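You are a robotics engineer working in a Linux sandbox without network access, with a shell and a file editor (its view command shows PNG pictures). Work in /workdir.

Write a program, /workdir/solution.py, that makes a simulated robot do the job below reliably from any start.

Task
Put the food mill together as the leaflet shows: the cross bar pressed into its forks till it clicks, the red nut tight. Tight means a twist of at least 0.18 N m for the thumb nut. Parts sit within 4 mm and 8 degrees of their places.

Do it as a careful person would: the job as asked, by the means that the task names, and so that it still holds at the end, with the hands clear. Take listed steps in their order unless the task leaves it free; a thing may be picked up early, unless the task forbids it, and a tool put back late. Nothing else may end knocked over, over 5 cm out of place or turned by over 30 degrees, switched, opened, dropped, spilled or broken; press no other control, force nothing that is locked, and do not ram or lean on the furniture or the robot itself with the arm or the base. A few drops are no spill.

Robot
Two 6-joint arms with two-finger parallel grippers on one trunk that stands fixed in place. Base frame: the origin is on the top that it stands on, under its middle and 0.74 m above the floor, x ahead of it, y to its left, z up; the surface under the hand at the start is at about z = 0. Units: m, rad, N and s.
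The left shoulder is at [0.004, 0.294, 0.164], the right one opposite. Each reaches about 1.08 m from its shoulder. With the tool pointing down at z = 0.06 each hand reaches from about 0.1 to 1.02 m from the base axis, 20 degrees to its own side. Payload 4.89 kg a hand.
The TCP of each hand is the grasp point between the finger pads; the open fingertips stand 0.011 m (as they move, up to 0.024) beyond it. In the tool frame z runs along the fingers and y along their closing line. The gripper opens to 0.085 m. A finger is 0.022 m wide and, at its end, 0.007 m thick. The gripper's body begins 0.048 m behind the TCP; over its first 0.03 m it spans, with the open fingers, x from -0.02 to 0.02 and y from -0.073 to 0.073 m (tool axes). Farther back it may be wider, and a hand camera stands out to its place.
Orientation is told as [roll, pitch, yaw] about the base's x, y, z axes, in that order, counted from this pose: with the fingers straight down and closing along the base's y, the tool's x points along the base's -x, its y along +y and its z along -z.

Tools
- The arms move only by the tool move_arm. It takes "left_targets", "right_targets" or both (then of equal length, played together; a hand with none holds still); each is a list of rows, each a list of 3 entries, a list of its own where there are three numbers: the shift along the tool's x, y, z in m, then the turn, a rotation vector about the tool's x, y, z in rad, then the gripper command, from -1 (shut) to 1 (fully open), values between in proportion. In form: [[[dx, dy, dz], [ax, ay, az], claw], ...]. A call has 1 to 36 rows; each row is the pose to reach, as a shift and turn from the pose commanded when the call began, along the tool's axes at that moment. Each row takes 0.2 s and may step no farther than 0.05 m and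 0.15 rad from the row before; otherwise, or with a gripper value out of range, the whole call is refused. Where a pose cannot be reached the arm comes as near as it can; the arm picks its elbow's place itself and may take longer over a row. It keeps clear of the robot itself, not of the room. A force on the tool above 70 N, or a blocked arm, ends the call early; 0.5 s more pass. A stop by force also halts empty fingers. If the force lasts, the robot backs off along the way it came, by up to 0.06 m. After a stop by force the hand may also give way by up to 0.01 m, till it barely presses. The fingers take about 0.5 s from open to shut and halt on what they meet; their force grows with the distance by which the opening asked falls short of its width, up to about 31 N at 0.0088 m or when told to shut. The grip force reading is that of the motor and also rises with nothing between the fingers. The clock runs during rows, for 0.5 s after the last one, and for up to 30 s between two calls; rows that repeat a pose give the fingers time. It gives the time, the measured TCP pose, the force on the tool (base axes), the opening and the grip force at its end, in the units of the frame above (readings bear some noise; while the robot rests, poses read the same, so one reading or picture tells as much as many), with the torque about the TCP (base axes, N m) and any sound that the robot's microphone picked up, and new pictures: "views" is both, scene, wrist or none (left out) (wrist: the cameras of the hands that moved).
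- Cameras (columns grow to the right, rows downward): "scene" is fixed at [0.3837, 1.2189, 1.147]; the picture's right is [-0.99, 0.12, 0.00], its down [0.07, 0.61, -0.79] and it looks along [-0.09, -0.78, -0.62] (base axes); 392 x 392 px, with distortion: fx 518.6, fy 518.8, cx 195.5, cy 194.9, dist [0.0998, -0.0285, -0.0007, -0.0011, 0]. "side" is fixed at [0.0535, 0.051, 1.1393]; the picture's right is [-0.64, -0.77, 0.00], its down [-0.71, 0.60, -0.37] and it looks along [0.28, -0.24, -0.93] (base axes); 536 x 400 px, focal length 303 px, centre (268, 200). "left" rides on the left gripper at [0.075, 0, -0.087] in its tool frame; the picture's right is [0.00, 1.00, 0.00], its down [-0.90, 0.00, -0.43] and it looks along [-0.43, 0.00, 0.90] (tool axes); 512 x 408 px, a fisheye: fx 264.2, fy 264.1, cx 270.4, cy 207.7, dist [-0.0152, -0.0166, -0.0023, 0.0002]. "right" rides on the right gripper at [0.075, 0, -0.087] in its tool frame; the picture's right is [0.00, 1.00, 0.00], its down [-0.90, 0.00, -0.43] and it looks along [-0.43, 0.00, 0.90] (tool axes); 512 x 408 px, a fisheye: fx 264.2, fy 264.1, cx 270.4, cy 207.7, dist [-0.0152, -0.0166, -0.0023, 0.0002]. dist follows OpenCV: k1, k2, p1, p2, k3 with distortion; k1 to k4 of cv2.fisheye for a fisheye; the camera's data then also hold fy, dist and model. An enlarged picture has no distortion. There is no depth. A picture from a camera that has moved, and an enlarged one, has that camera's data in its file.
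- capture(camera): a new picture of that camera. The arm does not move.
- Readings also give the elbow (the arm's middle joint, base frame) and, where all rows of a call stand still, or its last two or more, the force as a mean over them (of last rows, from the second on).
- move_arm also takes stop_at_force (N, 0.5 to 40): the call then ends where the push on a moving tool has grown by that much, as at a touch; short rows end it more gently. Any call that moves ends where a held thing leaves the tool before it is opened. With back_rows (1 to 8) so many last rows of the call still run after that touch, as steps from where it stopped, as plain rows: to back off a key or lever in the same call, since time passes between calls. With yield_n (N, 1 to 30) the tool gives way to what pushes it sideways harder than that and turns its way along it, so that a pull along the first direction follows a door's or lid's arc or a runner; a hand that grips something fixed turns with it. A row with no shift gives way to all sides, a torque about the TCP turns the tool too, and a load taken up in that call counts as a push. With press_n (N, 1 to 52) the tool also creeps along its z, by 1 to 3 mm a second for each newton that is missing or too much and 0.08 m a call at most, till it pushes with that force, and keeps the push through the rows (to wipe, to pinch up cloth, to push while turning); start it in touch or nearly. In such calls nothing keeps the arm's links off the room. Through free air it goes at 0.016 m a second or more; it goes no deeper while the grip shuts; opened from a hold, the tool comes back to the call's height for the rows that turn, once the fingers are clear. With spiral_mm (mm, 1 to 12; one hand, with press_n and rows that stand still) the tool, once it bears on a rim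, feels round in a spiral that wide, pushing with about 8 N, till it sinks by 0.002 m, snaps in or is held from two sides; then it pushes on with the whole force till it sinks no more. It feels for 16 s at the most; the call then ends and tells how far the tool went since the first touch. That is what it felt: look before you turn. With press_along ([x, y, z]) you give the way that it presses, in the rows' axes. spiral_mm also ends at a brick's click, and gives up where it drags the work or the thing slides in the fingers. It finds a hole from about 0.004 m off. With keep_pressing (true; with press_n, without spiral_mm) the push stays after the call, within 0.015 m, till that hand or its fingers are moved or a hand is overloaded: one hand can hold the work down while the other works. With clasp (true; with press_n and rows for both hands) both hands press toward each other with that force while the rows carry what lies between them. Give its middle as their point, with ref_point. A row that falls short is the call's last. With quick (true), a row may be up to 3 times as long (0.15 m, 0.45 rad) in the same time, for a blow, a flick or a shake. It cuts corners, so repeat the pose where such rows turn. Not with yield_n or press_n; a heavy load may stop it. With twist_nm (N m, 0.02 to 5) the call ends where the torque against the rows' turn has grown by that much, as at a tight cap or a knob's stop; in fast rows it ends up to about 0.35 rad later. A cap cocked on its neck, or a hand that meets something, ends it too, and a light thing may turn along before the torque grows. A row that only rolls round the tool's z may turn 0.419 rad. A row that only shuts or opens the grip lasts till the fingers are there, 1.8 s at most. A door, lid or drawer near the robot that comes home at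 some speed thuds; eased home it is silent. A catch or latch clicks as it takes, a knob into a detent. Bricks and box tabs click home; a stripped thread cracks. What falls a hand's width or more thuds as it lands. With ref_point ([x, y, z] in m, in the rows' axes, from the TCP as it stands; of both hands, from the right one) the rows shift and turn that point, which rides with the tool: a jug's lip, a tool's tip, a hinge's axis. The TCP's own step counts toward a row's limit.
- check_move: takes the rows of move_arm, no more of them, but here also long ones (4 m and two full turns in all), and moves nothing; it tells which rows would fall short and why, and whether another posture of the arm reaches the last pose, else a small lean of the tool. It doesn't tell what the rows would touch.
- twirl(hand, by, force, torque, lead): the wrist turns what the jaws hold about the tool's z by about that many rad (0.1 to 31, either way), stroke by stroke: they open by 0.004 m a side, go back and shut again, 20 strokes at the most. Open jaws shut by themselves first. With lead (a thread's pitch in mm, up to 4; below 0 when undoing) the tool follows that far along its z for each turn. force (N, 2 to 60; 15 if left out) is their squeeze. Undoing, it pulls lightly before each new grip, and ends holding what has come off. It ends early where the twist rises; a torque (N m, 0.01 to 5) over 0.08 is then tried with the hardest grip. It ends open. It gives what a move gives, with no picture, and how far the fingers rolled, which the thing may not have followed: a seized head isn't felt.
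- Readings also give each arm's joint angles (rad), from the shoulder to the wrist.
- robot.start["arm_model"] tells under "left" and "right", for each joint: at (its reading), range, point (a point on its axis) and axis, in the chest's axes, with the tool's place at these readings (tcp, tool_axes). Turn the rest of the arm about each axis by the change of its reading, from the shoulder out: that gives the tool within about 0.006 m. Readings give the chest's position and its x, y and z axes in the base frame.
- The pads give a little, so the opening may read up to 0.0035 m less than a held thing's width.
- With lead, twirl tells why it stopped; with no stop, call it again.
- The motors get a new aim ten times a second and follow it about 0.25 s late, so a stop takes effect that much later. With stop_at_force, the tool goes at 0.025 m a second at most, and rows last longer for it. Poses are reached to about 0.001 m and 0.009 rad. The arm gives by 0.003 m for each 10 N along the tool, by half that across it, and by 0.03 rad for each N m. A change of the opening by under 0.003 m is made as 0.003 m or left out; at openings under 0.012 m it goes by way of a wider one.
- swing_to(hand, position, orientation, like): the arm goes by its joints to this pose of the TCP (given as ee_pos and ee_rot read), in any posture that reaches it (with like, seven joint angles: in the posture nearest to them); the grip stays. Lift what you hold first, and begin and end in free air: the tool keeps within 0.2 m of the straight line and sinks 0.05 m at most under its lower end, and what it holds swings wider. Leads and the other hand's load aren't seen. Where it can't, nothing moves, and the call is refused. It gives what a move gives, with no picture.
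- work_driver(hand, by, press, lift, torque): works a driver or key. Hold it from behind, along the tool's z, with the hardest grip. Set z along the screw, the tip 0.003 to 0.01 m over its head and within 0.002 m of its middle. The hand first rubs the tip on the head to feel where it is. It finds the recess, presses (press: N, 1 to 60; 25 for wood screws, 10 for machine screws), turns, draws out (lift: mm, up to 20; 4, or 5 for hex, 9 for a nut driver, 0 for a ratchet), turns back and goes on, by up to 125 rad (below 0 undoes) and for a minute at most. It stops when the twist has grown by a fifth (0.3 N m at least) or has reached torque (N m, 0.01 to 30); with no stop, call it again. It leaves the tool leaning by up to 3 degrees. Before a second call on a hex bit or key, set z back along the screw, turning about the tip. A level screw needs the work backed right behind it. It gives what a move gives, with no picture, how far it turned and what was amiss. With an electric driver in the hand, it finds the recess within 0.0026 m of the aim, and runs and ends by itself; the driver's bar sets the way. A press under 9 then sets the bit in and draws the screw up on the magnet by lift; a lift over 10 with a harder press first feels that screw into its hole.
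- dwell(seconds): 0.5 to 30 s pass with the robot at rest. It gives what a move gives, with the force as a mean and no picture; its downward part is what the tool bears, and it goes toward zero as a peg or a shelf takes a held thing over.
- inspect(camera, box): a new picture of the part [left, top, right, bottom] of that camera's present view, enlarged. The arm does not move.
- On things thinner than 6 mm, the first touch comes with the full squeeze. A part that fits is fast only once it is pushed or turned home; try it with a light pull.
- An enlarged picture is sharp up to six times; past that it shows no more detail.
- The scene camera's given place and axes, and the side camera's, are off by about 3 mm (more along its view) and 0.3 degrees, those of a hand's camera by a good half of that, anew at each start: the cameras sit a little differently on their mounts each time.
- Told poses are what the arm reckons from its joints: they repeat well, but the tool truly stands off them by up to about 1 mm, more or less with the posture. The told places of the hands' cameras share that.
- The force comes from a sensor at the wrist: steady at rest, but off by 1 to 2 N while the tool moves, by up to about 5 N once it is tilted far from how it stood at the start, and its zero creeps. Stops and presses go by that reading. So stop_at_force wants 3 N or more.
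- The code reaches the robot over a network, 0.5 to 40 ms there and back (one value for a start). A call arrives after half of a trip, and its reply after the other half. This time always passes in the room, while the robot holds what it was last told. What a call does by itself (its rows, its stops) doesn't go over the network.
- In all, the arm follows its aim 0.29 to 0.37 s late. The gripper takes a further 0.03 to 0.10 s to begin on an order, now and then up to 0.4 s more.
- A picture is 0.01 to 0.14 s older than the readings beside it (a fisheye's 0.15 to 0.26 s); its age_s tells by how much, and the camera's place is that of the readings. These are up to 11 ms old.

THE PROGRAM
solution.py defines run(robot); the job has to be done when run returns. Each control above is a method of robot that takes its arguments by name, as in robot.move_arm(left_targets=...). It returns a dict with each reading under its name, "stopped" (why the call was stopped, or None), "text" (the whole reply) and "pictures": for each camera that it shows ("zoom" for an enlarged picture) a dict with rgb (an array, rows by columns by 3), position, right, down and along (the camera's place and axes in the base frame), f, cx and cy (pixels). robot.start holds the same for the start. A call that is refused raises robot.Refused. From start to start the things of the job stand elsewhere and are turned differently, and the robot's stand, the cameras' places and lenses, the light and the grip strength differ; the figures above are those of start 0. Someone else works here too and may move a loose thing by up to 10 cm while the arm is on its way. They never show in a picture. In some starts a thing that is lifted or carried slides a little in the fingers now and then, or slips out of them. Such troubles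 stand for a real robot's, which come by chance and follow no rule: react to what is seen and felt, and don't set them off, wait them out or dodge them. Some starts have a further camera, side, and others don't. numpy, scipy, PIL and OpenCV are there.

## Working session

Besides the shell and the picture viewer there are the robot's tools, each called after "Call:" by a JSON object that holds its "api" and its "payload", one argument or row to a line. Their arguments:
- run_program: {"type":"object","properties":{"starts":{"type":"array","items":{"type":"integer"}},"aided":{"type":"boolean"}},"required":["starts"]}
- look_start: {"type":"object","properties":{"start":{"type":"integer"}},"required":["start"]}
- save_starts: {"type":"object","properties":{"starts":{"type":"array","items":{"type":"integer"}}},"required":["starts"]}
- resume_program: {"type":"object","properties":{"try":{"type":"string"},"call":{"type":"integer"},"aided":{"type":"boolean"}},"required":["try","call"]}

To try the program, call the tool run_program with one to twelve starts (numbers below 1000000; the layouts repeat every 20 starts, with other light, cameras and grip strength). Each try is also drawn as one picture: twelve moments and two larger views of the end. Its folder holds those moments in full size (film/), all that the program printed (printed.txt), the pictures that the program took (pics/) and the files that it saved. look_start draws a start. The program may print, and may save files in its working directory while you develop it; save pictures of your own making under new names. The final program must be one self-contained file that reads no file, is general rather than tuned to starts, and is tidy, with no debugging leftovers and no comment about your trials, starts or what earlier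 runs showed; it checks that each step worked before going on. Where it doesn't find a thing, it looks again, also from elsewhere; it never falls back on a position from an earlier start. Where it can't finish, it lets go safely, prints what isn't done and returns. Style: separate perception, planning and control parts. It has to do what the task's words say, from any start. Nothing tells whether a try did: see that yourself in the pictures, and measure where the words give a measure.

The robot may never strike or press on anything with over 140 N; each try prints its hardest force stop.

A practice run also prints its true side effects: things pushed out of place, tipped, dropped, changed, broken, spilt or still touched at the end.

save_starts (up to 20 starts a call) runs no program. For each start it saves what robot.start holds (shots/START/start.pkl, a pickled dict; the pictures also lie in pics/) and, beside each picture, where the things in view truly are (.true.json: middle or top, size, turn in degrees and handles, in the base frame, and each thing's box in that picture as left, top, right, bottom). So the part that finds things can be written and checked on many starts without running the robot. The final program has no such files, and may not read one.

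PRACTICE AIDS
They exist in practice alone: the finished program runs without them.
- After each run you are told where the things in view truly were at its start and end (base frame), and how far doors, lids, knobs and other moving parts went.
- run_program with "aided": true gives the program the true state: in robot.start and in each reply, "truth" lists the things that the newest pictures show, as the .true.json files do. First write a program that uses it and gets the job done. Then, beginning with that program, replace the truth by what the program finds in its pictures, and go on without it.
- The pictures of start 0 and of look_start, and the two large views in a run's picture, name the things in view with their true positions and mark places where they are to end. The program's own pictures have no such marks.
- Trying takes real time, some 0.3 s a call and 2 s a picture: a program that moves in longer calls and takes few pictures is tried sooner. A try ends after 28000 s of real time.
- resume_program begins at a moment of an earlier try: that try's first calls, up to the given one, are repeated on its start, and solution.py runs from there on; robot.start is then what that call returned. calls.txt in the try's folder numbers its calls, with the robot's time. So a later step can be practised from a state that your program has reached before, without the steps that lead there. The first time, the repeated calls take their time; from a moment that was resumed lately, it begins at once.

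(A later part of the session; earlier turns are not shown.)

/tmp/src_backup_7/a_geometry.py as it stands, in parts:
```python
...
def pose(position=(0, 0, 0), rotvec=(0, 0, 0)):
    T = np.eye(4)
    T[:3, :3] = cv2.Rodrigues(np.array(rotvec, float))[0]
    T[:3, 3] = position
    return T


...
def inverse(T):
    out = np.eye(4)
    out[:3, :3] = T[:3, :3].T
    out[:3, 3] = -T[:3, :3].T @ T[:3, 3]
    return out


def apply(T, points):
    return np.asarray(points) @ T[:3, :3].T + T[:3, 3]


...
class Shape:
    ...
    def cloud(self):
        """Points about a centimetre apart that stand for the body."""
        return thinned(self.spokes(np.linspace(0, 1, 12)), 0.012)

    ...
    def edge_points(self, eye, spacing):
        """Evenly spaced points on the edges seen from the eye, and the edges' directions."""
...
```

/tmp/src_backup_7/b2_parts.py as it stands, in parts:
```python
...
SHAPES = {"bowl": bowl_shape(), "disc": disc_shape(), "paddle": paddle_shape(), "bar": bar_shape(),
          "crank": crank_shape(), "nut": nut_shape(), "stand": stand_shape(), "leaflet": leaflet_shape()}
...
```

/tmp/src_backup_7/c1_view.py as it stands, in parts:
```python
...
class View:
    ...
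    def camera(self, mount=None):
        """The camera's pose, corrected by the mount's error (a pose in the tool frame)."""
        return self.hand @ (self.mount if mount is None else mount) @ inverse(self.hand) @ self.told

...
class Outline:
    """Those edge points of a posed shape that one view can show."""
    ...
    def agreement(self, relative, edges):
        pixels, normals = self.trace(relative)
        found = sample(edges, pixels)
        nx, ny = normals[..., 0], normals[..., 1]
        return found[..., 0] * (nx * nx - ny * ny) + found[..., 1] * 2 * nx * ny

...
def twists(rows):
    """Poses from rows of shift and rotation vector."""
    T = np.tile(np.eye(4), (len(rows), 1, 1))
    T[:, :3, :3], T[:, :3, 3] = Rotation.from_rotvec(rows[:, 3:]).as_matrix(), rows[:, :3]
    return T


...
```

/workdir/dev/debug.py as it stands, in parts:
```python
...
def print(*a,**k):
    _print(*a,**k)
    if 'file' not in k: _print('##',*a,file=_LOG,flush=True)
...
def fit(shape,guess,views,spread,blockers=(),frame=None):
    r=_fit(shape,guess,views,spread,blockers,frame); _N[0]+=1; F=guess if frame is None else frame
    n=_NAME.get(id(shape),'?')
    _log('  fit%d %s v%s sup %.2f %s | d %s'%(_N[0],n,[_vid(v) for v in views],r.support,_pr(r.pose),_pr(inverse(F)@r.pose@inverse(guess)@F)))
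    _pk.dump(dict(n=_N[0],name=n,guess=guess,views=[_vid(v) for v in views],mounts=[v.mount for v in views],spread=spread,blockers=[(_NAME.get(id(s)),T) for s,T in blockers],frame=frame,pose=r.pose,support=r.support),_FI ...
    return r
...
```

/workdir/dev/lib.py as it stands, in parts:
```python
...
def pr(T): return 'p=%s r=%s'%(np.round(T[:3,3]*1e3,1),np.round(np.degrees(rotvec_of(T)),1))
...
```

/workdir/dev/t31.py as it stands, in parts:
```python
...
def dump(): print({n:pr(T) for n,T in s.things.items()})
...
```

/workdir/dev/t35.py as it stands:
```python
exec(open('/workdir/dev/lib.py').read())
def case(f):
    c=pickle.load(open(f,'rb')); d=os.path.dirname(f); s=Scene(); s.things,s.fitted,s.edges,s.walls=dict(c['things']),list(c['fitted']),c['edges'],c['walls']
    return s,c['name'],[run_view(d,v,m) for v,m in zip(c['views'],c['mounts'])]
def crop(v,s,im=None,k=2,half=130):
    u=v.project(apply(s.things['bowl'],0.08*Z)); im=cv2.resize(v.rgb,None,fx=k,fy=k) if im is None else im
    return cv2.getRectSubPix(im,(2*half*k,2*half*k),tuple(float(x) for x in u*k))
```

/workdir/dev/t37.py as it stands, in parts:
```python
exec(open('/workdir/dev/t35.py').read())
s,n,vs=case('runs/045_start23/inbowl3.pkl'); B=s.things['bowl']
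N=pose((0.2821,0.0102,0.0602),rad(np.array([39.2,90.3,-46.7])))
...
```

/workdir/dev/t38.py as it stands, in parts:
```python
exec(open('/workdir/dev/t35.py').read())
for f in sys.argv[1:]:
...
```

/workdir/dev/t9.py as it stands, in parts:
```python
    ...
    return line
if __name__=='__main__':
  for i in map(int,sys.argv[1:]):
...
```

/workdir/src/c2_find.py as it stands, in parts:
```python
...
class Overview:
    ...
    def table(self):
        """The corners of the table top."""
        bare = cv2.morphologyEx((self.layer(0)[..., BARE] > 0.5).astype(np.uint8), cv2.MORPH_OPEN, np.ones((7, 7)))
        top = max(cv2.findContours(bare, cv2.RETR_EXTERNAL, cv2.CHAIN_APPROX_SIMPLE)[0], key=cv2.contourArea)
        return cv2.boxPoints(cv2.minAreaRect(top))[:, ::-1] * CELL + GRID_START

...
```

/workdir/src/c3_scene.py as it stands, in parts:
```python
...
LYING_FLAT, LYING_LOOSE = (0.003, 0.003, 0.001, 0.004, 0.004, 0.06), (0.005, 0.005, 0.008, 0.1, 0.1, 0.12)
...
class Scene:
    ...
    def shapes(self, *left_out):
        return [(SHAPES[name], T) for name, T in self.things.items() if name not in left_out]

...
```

View /workdir/pics/m.png

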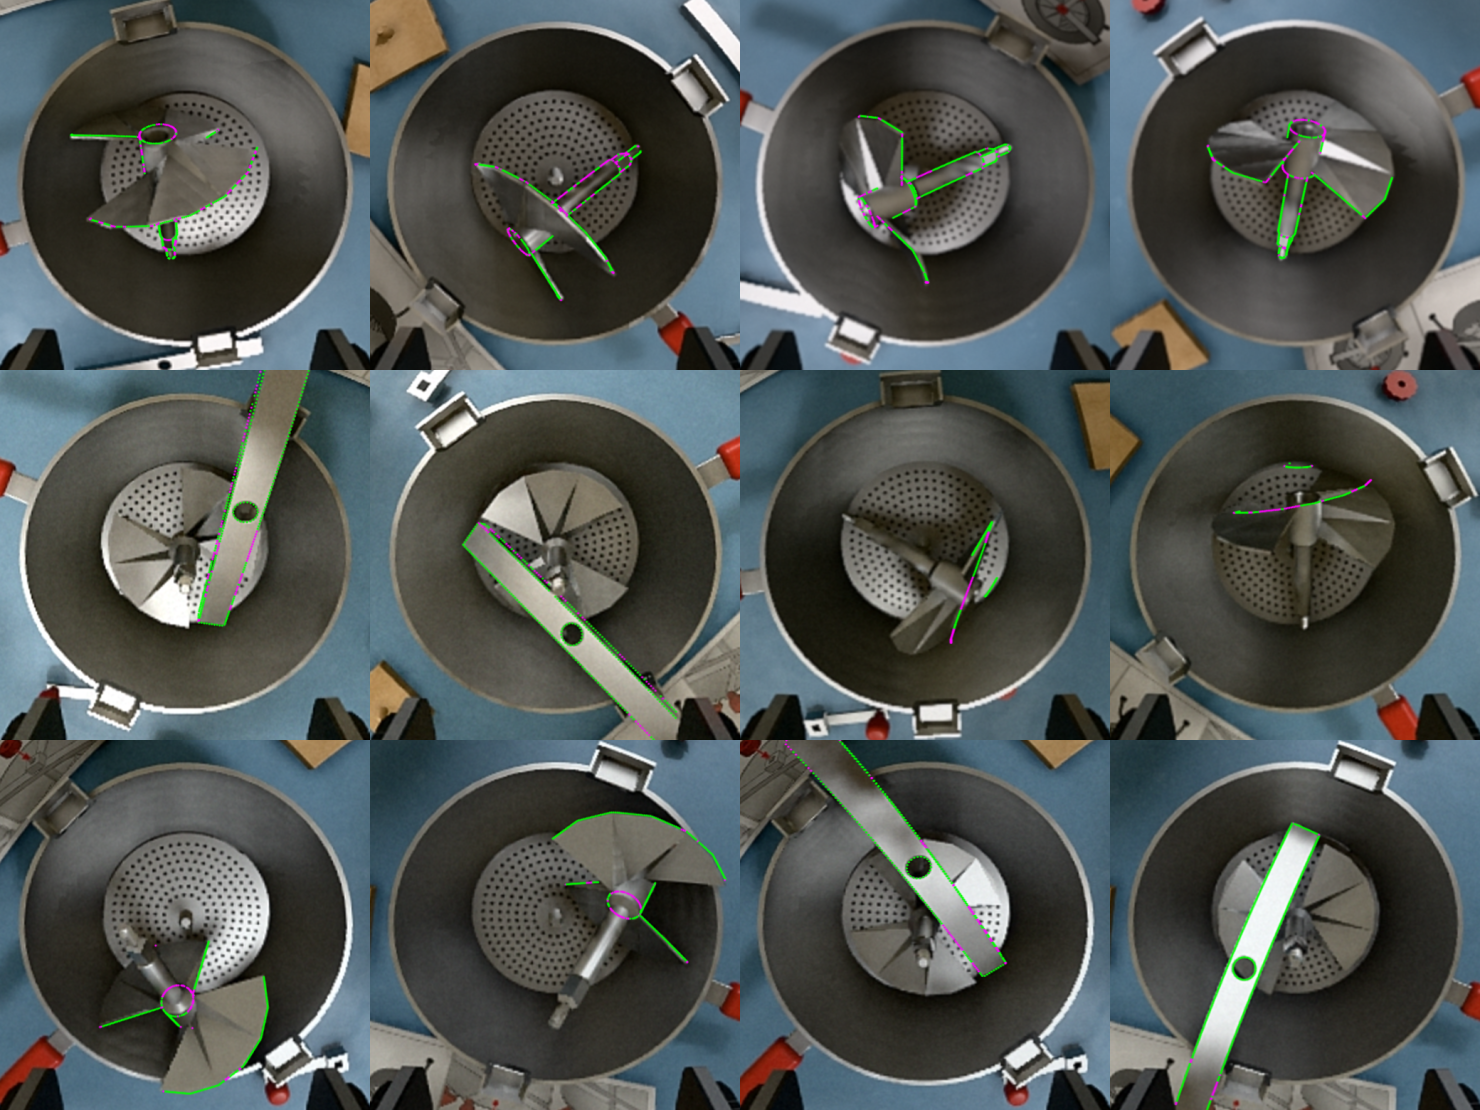

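```bash
cd /workdir && cat > dev/t39.py <<'EOF'
exec(open('/workdir/dev/t35.py').read())
def height_in_bowl(points):
    """How far points of the bowl's frame lie over its inner surface; beyond its rim, over the table."""
    floor = np.interp(np.hypot(points[..., 0], points[..., 1]), (0.061, 0.0947, 0.105, 0.106), (0.045, 0.115, 0.115, 0))
    return points[..., 2] - floor

def search_bowl(shape, bowl, views, count=24, N=40000, K=300, C=16, blurs=(9,7,6,5,4,3), seed=0):
    random = np.random.default_rng(seed)
    outline = Outline.__new__(Outline)
    pts,al=shape.edge_points(np.array([0.3,0.3,0.5]),0.007)
    def resting(poses):
        poses[:, 2, 3] -= height_in_bowl(shape.cloud @ np.swapaxes(poses[:, :3, :3], 1, 2) + poses[:, None, :3, 3]).min(1)
        return poses
    def scores(poses, blur):
        tot=0
        for view in views:
            outline.view,outline.points,outline.along=view,pts,al
            tot=tot+outline.agreement(inverse(view.camera()) @ bowl @ poses, cv2.GaussianBlur(view.edges,(0,0),blur)).mean(1)
        return tot
    middle=pose(-shape.cloud.mean(0))
    poses = resting(twists(np.c_[random.normal(0, 0.03, (N, 3)), Rotation.random(N, random).as_rotvec()]) @ middle)
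    poses = poses[np.argsort(-np.concatenate([scores(p,blurs[0]) for p in np.array_split(poses,N//4000)]))[:K]]
    for blur in blurs[1:]:
        steps = random.normal(0, blur*np.array([0.0012]*3+[0.02]*3), (K, C, 6)); steps[:,0]=0
        trials = resting((poses[:,None] @ inverse(middle) @ twists(steps.reshape(-1,6)).reshape(K,C,4,4) @ middle).reshape(-1,4,4))
        sc = scores(trials, blur).reshape(K,C)
        poses = trials.reshape(K,C,4,4)[np.arange(K), sc.argmax(1)]
    return bowl @ poses[np.argsort(-sc.max(1))[:count]]
if __name__=='__main__':
  kw=eval(sys.argv[1])
  for f in sys.argv[2:]:
    f='runs/045_start'+f+'.pkl'
    s,n,vs=case(f); t=time.time(); res=[]; G=search_bowl(SHAPES[n],s.things['bowl'],vs,**kw); t1=time.time()-t
    for k,g in enumerate(G):
        r=fit(SHAPES[n],g,vs,LYING_LOOSE,s.shapes(n)); low=height_in_bowl(apply(inverse(s.things['bowl'])@r.pose,SHAPES[n].cloud)).min()
        if low>-0.008: res.append((r.support,k,r.pose,low))
    res.sort(key=lambda r:-r[0]); best=res[0][2]
    same=lambda T:np.linalg.norm(apply(T,SHAPES[n].centre)-apply(best,SHAPES[n].centre))<0.005 and (abs(T[:3,0]@best[:3,0])>0.98)
    print(f[14:-4],n,'%.0f+%.0fs'%(t1,time.time()-t-t1),'best %.2f low %.1f'%(res[0][0],res[0][3]*1e3),pr(best),'hits',sorted(k for a,k,T,_ in res if same(T)),'others',['%.2f'%a for a,k,T,_ in res if not same(T)][:3],flush=True)
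    pickle.dump(res,open(f[:-4]+'.res','wb'))
EOF
(OMP_NUM_THREADS=1 python dev/t39.py {} 20/inbowl1 21/inbowl2 21/inbowl3 23/inbowl1 26/inbowl1 > /tmp/a.txt 2>&1 &  OMP_NUM_THREADS=1 python dev/t39.py {} 24/inbowl1 29/inbowl1 29/inbowl2 21/inbowl1 > /tmp/b.txt 2>&1; wait); cat /tmp/a.txt /tmp/b.txt
```

```text
20/inbowl1 paddle 5+20s best 0.62 low -3.5 p=[398.6 -60.7 101.3] r=[-107.2  -67.8   53.7] hits [4, 12, 16] others ['0.54', '0.52', '0.40']
21/inbowl2 paddle 5+20s best 0.73 low 1.3 p=[370.1 139.8  95.8] r=[ 54.4 102.8 -14.6] hits [3, 7, 13, 20, 21] others ['0.54', '0.54', '0.54']
21/inbowl3 bar 4+17s best 0.90 low -0.2 p=[431.5 156.5 114.7] r=[  4.2  -2.  -55.4] hits [0, 1, 2, 3, 4, 5, 6, 7, 8, 11, 12, 14, 19] others ['0.72', '0.72', '0.72']
23/inbowl1 bar 4+16s best 0.85 low -3.1 p=[365.7  17.4 104. ] r=[ -8.4 151.2   3.9] hits [0, 1, 2, 3, 4, 6, 8, 10, 13, 14, 17, 18, 21] others ['0.74', '0.74', '0.71']
26/inbowl1 paddle 4+16s best 0.67 low 0.3 p=[397.2 118.9  86.8] r=[  8.8 -49.5   1.7] hits [0] others ['0.42', '0.41', '0.40']
24/inbowl1 paddle 5+19s best 0.62 low -6.6 p=[384.7 -26.4  92.9] r=[-123.6  -31.9  -71.3] hits [0, 13] others ['0.50', '0.45', '0.43']
29/inbowl1 paddle 4+19s best 0.63 low 4.8 p=[ 385.8 -156.4   84.3] r=[ 54.6   1.8 116.1] hits [0] others ['0.47', '0.41', '0.39']
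29/inbowl2 bar 4+17s best 0.86 low -3.4 p=[ 463.1 -223.2   90. ] r=[-36.8   4.3 166.8] hits [0, 4, 6, 12, 17] others ['0.74', '0.74', '0.72']
21/inbowl1 disc 3+20s best 0.96 low -5.8 p=[409.6 127.   59.8] r=[-161.   -64.7  -15.7] hits [1, 2, 4, 7, 9] others ['0.96', '0.96', '0.95']
```

```bash
cd /workdir && ls && ls dev src && wc -l src/*.py && cat dev/build.sh && cat dev/t39.py
```

```text
__pycache__
dev
pics
runs
shots
solution.py
src
start0
dev:
base.py
build.sh
c1.py
debug.py
dims.py
exp.sh
h1.py
k1.py
k2.py
k3.py
lg.sh
lib.py
mast.py
meas.py
mont.py
mover.py
offs.py
pm.py
rf.py
rp.py
sf.py
sub.py
t1.py
t10.py
t11.py
t12.py
t13.py
t14.py
t15.py
t16.py
t17.py
t18.py
t19.py
t19b.py
t2.py
t20.py
t21.py
t22.py
t23.py
t24.py
t25.py
t26.py
t27.py
t28.py
t29.py
t3.py
t30.py
t31.py
t32.py
t33.py
t34.py
t35.py
t36.py
t37.py
t38.py
t39.py
t4.py
t5.py
t6.py
t7.py
t8.py
t9.py
topviews.py
unused.py
x_drop.py
x_nut.py
x_odd.py
x_odd2.py
x_pin.py
x_pin2.py
x_pin3.py
x_pull.py
xlib.py

src:
a_geometry.py
b1_robot.py
b2_parts.py
c1_view.py
c2_find.py
c3_scene.py
d1_room.py
d2_plans.py
e_control.py
f_job.py
   239 src/a_geometry.py
   101 src/b1_robot.py
   132 src/b2_parts.py
   224 src/c1_view.py
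   174 src/c2_find.py
   221 src/c3_scene.py
   169 src/d1_room.py
   292 src/d2_plans.py
   109 src/e_control.py
   459 src/f_job.py
  2120 total
cd /workdir; cat src/[a-f]*.py > solution.py; if [ "$1" != final ]; then cat dev/debug.py >> solution.py; fi; python -m py_compile solution.py && wc -l solution.py
exec(open('/workdir/dev/t35.py').read())
def height_in_bowl(points):
    """How far points of the bowl's frame lie over its inner surface; beyond its rim, over the table."""
    floor = np.interp(np.hypot(points[..., 0], points[..., 1]), (0.061, 0.0947, 0.105, 0.106), (0.045, 0.115, 0.115, 0))
    return points[..., 2] - floor

def search_bowl(shape, bowl, views, count=24, N=40000, K=300, C=16, blurs=(9,7,6,5,4,3), seed=0):
    random = np.random.default_rng(seed)
    outline = Outline.__new__(Outline)
    pts,al=shape.edge_points(np.array([0.3,0.3,0.5]),0.007)
    def resting(poses):
        poses[:, 2, 3] -= height_in_bowl(shape.cloud @ np.swapaxes(poses[:, :3, :3], 1, 2) + poses[:, None, :3, 3]).min(1)
        return poses
    def scores(poses, blur):
        tot=0
        for view in views:
            outline.view,outline.points,outline.along=view,pts,al
            tot=tot+outline.agreement(inverse(view.camera()) @ bowl @ poses, cv2.GaussianBlur(view.edges,(0,0),blur)).mean(1)
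        return tot
    middle=pose(-shape.cloud.mean(0))
    poses = resting(twists(np.c_[random.normal(0, 0.03, (N, 3)), Rotation.random(N, random).as_rotvec()]) @ middle)
    poses = poses[np.argsort(-np.concatenate([scores(p,blurs[0]) for p in np.array_split(poses,N//4000)]))[:K]]
    for blur in blurs[1:]:
        steps = random.normal(0, blur*np.array([0.0012]*3+[0.02]*3), (K, C, 6)); steps[:,0]=0
        trials = resting((poses[:,None] @ inverse(middle) @ twists(steps.reshape(-1,6)).reshape(K,C,4,4) @ middle).reshape(-1,4,4))
        sc = scores(trials, blur).reshape(K,C)
        poses = trials.reshape(K,C,4,4)[np.arange(K), sc.argmax(1)]
    return bowl @ poses[np.argsort(-sc.max(1))[:count]]
if __name__=='__main__':
  kw=eval(sys.argv[1])
  for f in sys.argv[2:]:
    f='runs/045_start'+f+'.pkl'
    s,n,vs=case(f); t=time.time(); res=[]; G=search_bowl(SHAPES[n],s.things['bowl'],vs,**kw); t1=time.time()-t
    for k,g in enumerate(G):
        r=fit(SHAPES[n],g,vs,LYING_LOOSE,s.shapes(n)); low=height_in_bowl(apply(inverse(s.things['bowl'])@r.pose,SHAPES[n].cloud)).min()
        if low>-0.008: res.append((r.support,k,r.pose,low))
    res.sort(key=lambda r:-r[0]); best=res[0][2]
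    same=lambda T:np.linalg.norm(apply(T,SHAPES[n].centre)-apply(best,SHAPES[n].centre))<0.005 and (abs(T[:3,0]@best[:3,0])>0.98)
    print(f[14:-4],n,'%.0f+%.0fs'%(t1,time.time()-t-t1),'best %.2f low %.1f'%(res[0][0],res[0][3]*1e3),pr(best),'hits',sorted(k for a,k,T,_ in res if same(T)),'others',['%.2f'%a for a,k,T,_ in res if not same(T)][:3],flush=True)
    pickle.dump(res,open(f[:-4]+'.res','wb'))
```

```bash
cd /workdir && cat src/c3_scene.py
```

```text
SEEN_CLEARLY, SEEN_WELL, SEEN = 0.8, 0.55, 0.4
PATTERN_FLOORS = collections.defaultdict(lambda: 0.36, bowl=0.15, stand=0.15)
LYING_FLAT, LYING_LOOSE = (0.003, 0.003, 0.001, 0.004, 0.004, 0.06), (0.005, 0.005, 0.008, 0.1, 0.1, 0.12)
AS_GRIPPED, SLID = (0.001, 0.001, 0.0002, 0.005, 0.02, 0.02), (0.004, 0.001, 0.004, 0.02, 0.1, 0.03)
SLID_FAR, LYING_ANYHOW = (0.004, 0.001, 0.006, 0.02, 0.15, 0.3), (0.024, 0.024, 0.01, 0.2, 0.2, 0.15)


def likelier(expected, other):
    """The expected fit, unless the pictures clearly favour the other."""
    return other if other.support > expected.support + 0.08 else expected


class Scene:
    """Where the things are. Those that sit in the bowl move with it."""

    def __init__(self):
        self.things, self.fitted = {}, []
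        self.edges, self.walls = None, np.zeros((0, 4))

    def shapes(self, *left_out):
        return [(SHAPES[name], T) for name, T in self.things.items() if name not in left_out]

    def put(self, name, T):
        if name == "bowl" and name in self.things:
            change = T @ inverse(self.things[name])
            self.things |= {part: change @ self.things[part] for part in self.fitted}
        if name == "disc" and T[2, 2] < 0:  # it leans on its pin: count its turn from the highest point of its rim
            T = T @ turn(Z, np.arctan2(T[2, 0], -T[2, 1]))
        self.things[name] = T

    def turn_over(self, name):
        """A part that looks the same from both sides has proved to be upside down."""
        self.fitted.remove(name)
        self.things[name] = self.things[name] @ RESTS[name][-1]

    def top_of(self, name):
        return self.things[name] @ rise(SHAPES[name].points[:, 2].max())

    def seat_of(self, name):
        """Where a part belongs: the disc and the bar go by the bowl, the others by the part under them."""
        return upright(self.things["bowl"] if name in ("disc", "bar") else self.top_of(HOSTS[name]), PARTS[name].seat)

    def play_of(self, name):
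        """How far a fitted part may lie off where it was last seen."""
        lean = 0.005 if name == "disc" else 0.012 if "bar" in self.fitted else 0.025
        return 0.001, 0.001, 0.0004, lean, lean, 0.001 if name == "disc" else 0.1

    def is_seated(self, name, height):
        T = inverse(self.things["bowl"]) @ self.things[name]
        in_line = name != "bar" or abs(T[0, 0]) > np.cos(rad(3.5))
        return in_line and np.hypot(*T[:2, 3]) < 0.006 and -0.01 < T[2, 3] - height < 0.0055 and lean_of(T) < rad(10)

    def is_by_bowl(self, T):
        return np.linalg.norm((T - self.things["bowl"])[:2, 3]) < 0.2 and T[2, 3] > 0.03

    def map_table(self, overview):
        """Find the table's edges as planes; each is taken for a wall unless the floor shows beyond it."""
        starts = overview.table()
        ends = np.roll(starts, -1, 0)
        inward = unit((ends - starts)[:, ::-1] * (1, -1))
        inward *= np.sign(((starts.mean(0) - starts) * inward).sum(1))[:, None]
        self.edges, walls = np.c_[inward, np.zeros(4), -(inward * starts).sum(1)], []
        for a, b, plane in zip(starts, ends, self.edges):
            beyond = np.linspace(a, b, 40) - 0.04 * plane[:2]
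            found = sample(overview.layer(0), (beyond[:, ::-1] - GRID_START[::-1]) / CELL).mean(0)
            if found[RED] + found[WOOD] < 0.5 * found[-1] and plane[0] < 0.7:
                walls.append(plane)
        self.walls = np.reshape(walls, (-1, 4))

    def lying(self, name, guess, views):
        """The pose of a loose thing near a guess: at rest on the table, unless the pictures say otherwise."""
        blockers, (place, rest) = self.shapes(name), nearest_rest(name, guess)
        if apply(guess, SHAPES[name].points)[:, 2].min() > 0.03:
            return fit(SHAPES[name], guess, views, LYING_LOOSE, blockers, guess @ inverse(rest))
        flat = fit(SHAPES[name], place @ rest, views, LYING_FLAT, blockers, place)
        if name == "bowl" or (flat.support > SEEN_CLEARLY and name != "paddle"):
            return flat
        loose = fit(SHAPES[name], guess, views, LYING_LOOSE, blockers, guess @ inverse(rest))
        sunk_in_table = apply(loose.pose, SHAPES[name].points)[:, 2].min() < -0.007
        return flat if sunk_in_table else likelier(flat, loose)

    def overview(self, views, *sought):
        """The wide views, with the things covered that aren't sought."""
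        overview = Overview([ColourView(view) for view in views])
        if self.edges is None:
            self.map_table(overview)
        overview.cover(self.shapes(*sought, *self.fitted * ("bowl" in sought)))
        return overview

    def find(self, name, overview, views, near=None):
        """The best fit of a thing on the table, or only within reach of a place; None where it doesn't show."""
        def allowed(places):
            on_table = (places @ self.edges[:, :2].T + self.edges[:, 3] > 0.008).all(1)
            on_table &= np.linalg.norm(np.c_[places[:, 0], abs(places[:, 1])] - SHOULDER[:2], axis=1) > 0.085
            return on_table & (near is None or np.linalg.norm(places - near[:2, 3], axis=1) < 0.3)

        best, most = None, 0
        if name in PARTS:
            overview.crop(self.edges)
        for rest, degrees, groups in patterns_of(name):
            for score, place in overview.candidates(degrees, groups, allowed):
                found = Fit(place, score) if name == "leaflet" else self.lying(name, place @ rest, views)
                merit = score * found.support ** 3
                if found.support > SEEN and score * found.support > PATTERN_FLOORS[name] and merit > most:
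                    best, most = found, merit
            if best and best.support > SEEN_CLEARLY and abs(best.pose[2, 3] - rest[2, 3]) < 0.01:
                break
        return best

    def find_all(self, names, views):
        """Look for these things in wide views; returns those that are still missing."""
        overview, missing = self.overview(views, *names), []
        for name in (name for name in PATTERNS if name in names):
            found = self.find(name, overview, views)
            if found:
                self.put(name, found.pose)
                overview.cover([(SHAPES[name], found.pose)])
            else:
                missing.append(name)
        return missing

    def guesses_in_bowl(self, name, views):
        """Yield rough poses of a part: on its seat, then lying anyhow in the bowl, unless the bar shuts it off."""
        yield from (self.seat_of(name) @ turn(Z, yaw) for yaw in rad(range(0, 360, 15)))
        random, middle = np.random.default_rng(0), apply(self.things["bowl"], 0.09 * Z)
        rests = [rest for rest in RESTS[name] if lean_of(rest) < 3 and "bar" not in self.fitted]
        for rest in itertools.islice(itertools.cycle(rests), 80):
            yaw, spin = random.uniform(-np.pi, np.pi, 2)
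            place = pose(random.normal(middle, (0.025, 0.025, 0.01)), random.normal(0, (0.3, 0.3, 0))) @ turn(Z, yaw)
            lie = rest @ turn(Z, spin * (name == "paddle"))
            guess = place @ pose(-apply(lie, SHAPES[name].cloud).mean(0)) @ lie
            yield fit(SHAPES[name], guess, views, LYING_ANYHOW, self.shapes(name), place).pose

    def find_in_bowl(self, name, views):
        """Look for a part in the bowl or on it. Tells whether it was found."""
        best = Fit(None, SEEN_WELL)
        for guess in self.guesses_in_bowl(name, views):
            found = fit(SHAPES[name], guess, views, LYING_LOOSE, self.shapes(name))
            if found.support > best.support and shows_core(name, found.pose, views):
                best = found
            if best.support > 0.87:
                break
        if best.pose is None:
            return False
        self.things[name] = best.pose
        if self.is_seated(name, PARTS[name].seat):
            self.fitted.append(name)
        return True

    def confirm(self, name, views):
        """Measure a loose thing anew where it was. Tells whether it is still there."""
        found = self.lying(name, self.things[name], views)
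        if found.support > SEEN_WELL:
            self.put(name, found.pose)
        return found.support > SEEN_WELL

    def update(self, views):
        """Check every loose thing in wide views and look for those that are gone; returns the missing ones."""
        gone = [name for name in PATTERNS if name not in self.fitted
                and (name == "leaflet" or name not in self.things or not self.confirm(name, views))]
        return self.find_all(gone, views)

    def track(self, name, views):
        """Measure a loose thing anew; unless it shows clearly, look round there too. Tells whether it was found."""
        here, found = self.lying(name, self.things[name], views), None
        if here.support < (SEEN_CLEARLY if name in PARTS else SEEN_WELL):
            found = self.find(name, self.overview(views[:1], name), views, self.things[name])
        if here.support > SEEN_WELL:
            found = likelier(here, found or here)
        if found:
            self.put(name, found.pose)
        return found is not None

    def strays(self, view, *left_out):
        """The loose things that should show well in this view but are no longer near it."""
        lost = []
        for name in [name for name in self.things if name not in (*left_out, *self.fitted, "leaflet")]:
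            points = apply(self.things[name], SHAPES[name].cloud)
            shown = view.holds(view.project(points), 20) & ~view.robot_hides(points, 0.002)
            shown &= ~hidden(view.eye, points, self.shapes(name, *self.fitted))
            if shown.mean() > 0.7 and np.linalg.norm(points.mean(0) - view.eye) < 0.4:
                if self.lying(name, self.things[name], [view]).support < SEEN and not self.track(name, [view]):
                    lost.append(name)
        return lost

    def measure_bowl(self, views, extra=()):
        found = fit(SHAPES["bowl"], self.things["bowl"], views, (0.003, 0.003, 0.0005, 0.002, 0.002, 0.03),
                    self.shapes("bowl") + list(extra))
        if found.support > SEEN:
            self.put("bowl", found.pose)
        return found.support > SEEN

    def follow_crank(self, views):
        """Find how far the crank has turned, and the paddle with it."""
        crank, blockers = self.things["crank"], self.shapes("crank", "paddle")
        turns = [upright(crank) @ turn(Z, yaw) @ inverse(upright(crank)) for yaw in rad(range(0, 360, 2))]
        best = max(turns, key=lambda T: judge(SHAPES["crank"], T @ crank, views, blockers).support)
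        self.things |= {name: best @ self.things[name] for name in ("crank", "paddle")}

    def measure_fitted(self, name, views, spreads, extra=()):
        """Measure a part in the bowl anew, the narrowest spread first. Tells whether the pictures bear it out."""
        blockers = self.shapes(name) + list(extra)
        found = functools.reduce(likelier, (fit(SHAPES[name], self.things[name], views, s, blockers) for s in spreads))
        if found.support > SEEN:
            self.things[name] = found.pose
        return found.support > SEEN


def grip_seen(name, views, grip):
    """The tool's pose in the frame of the part that it holds, or None where the part doesn't show."""
    def sunk(depth, spread):
        lower = rise(-depth) @ hand
        return fit(SHAPES[name], lower @ inverse(grip), views, spread, frame=lower @ rise(0.015))

    hand, spin = views[0].hand, np.r_[np.zeros(5), 0.12 * (name == "nut")]
    found = likelier(sunk(0, AS_GRIPPED + spin), sunk(0, SLID + spin))
    for depth in (0.012, 0.024, 0.036) if found.support < SEEN_WELL else ():
        found = likelier(found, sunk(depth, SLID_FAR))
    return inverse(found.pose) @ hand if found.support > SEEN else None
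```

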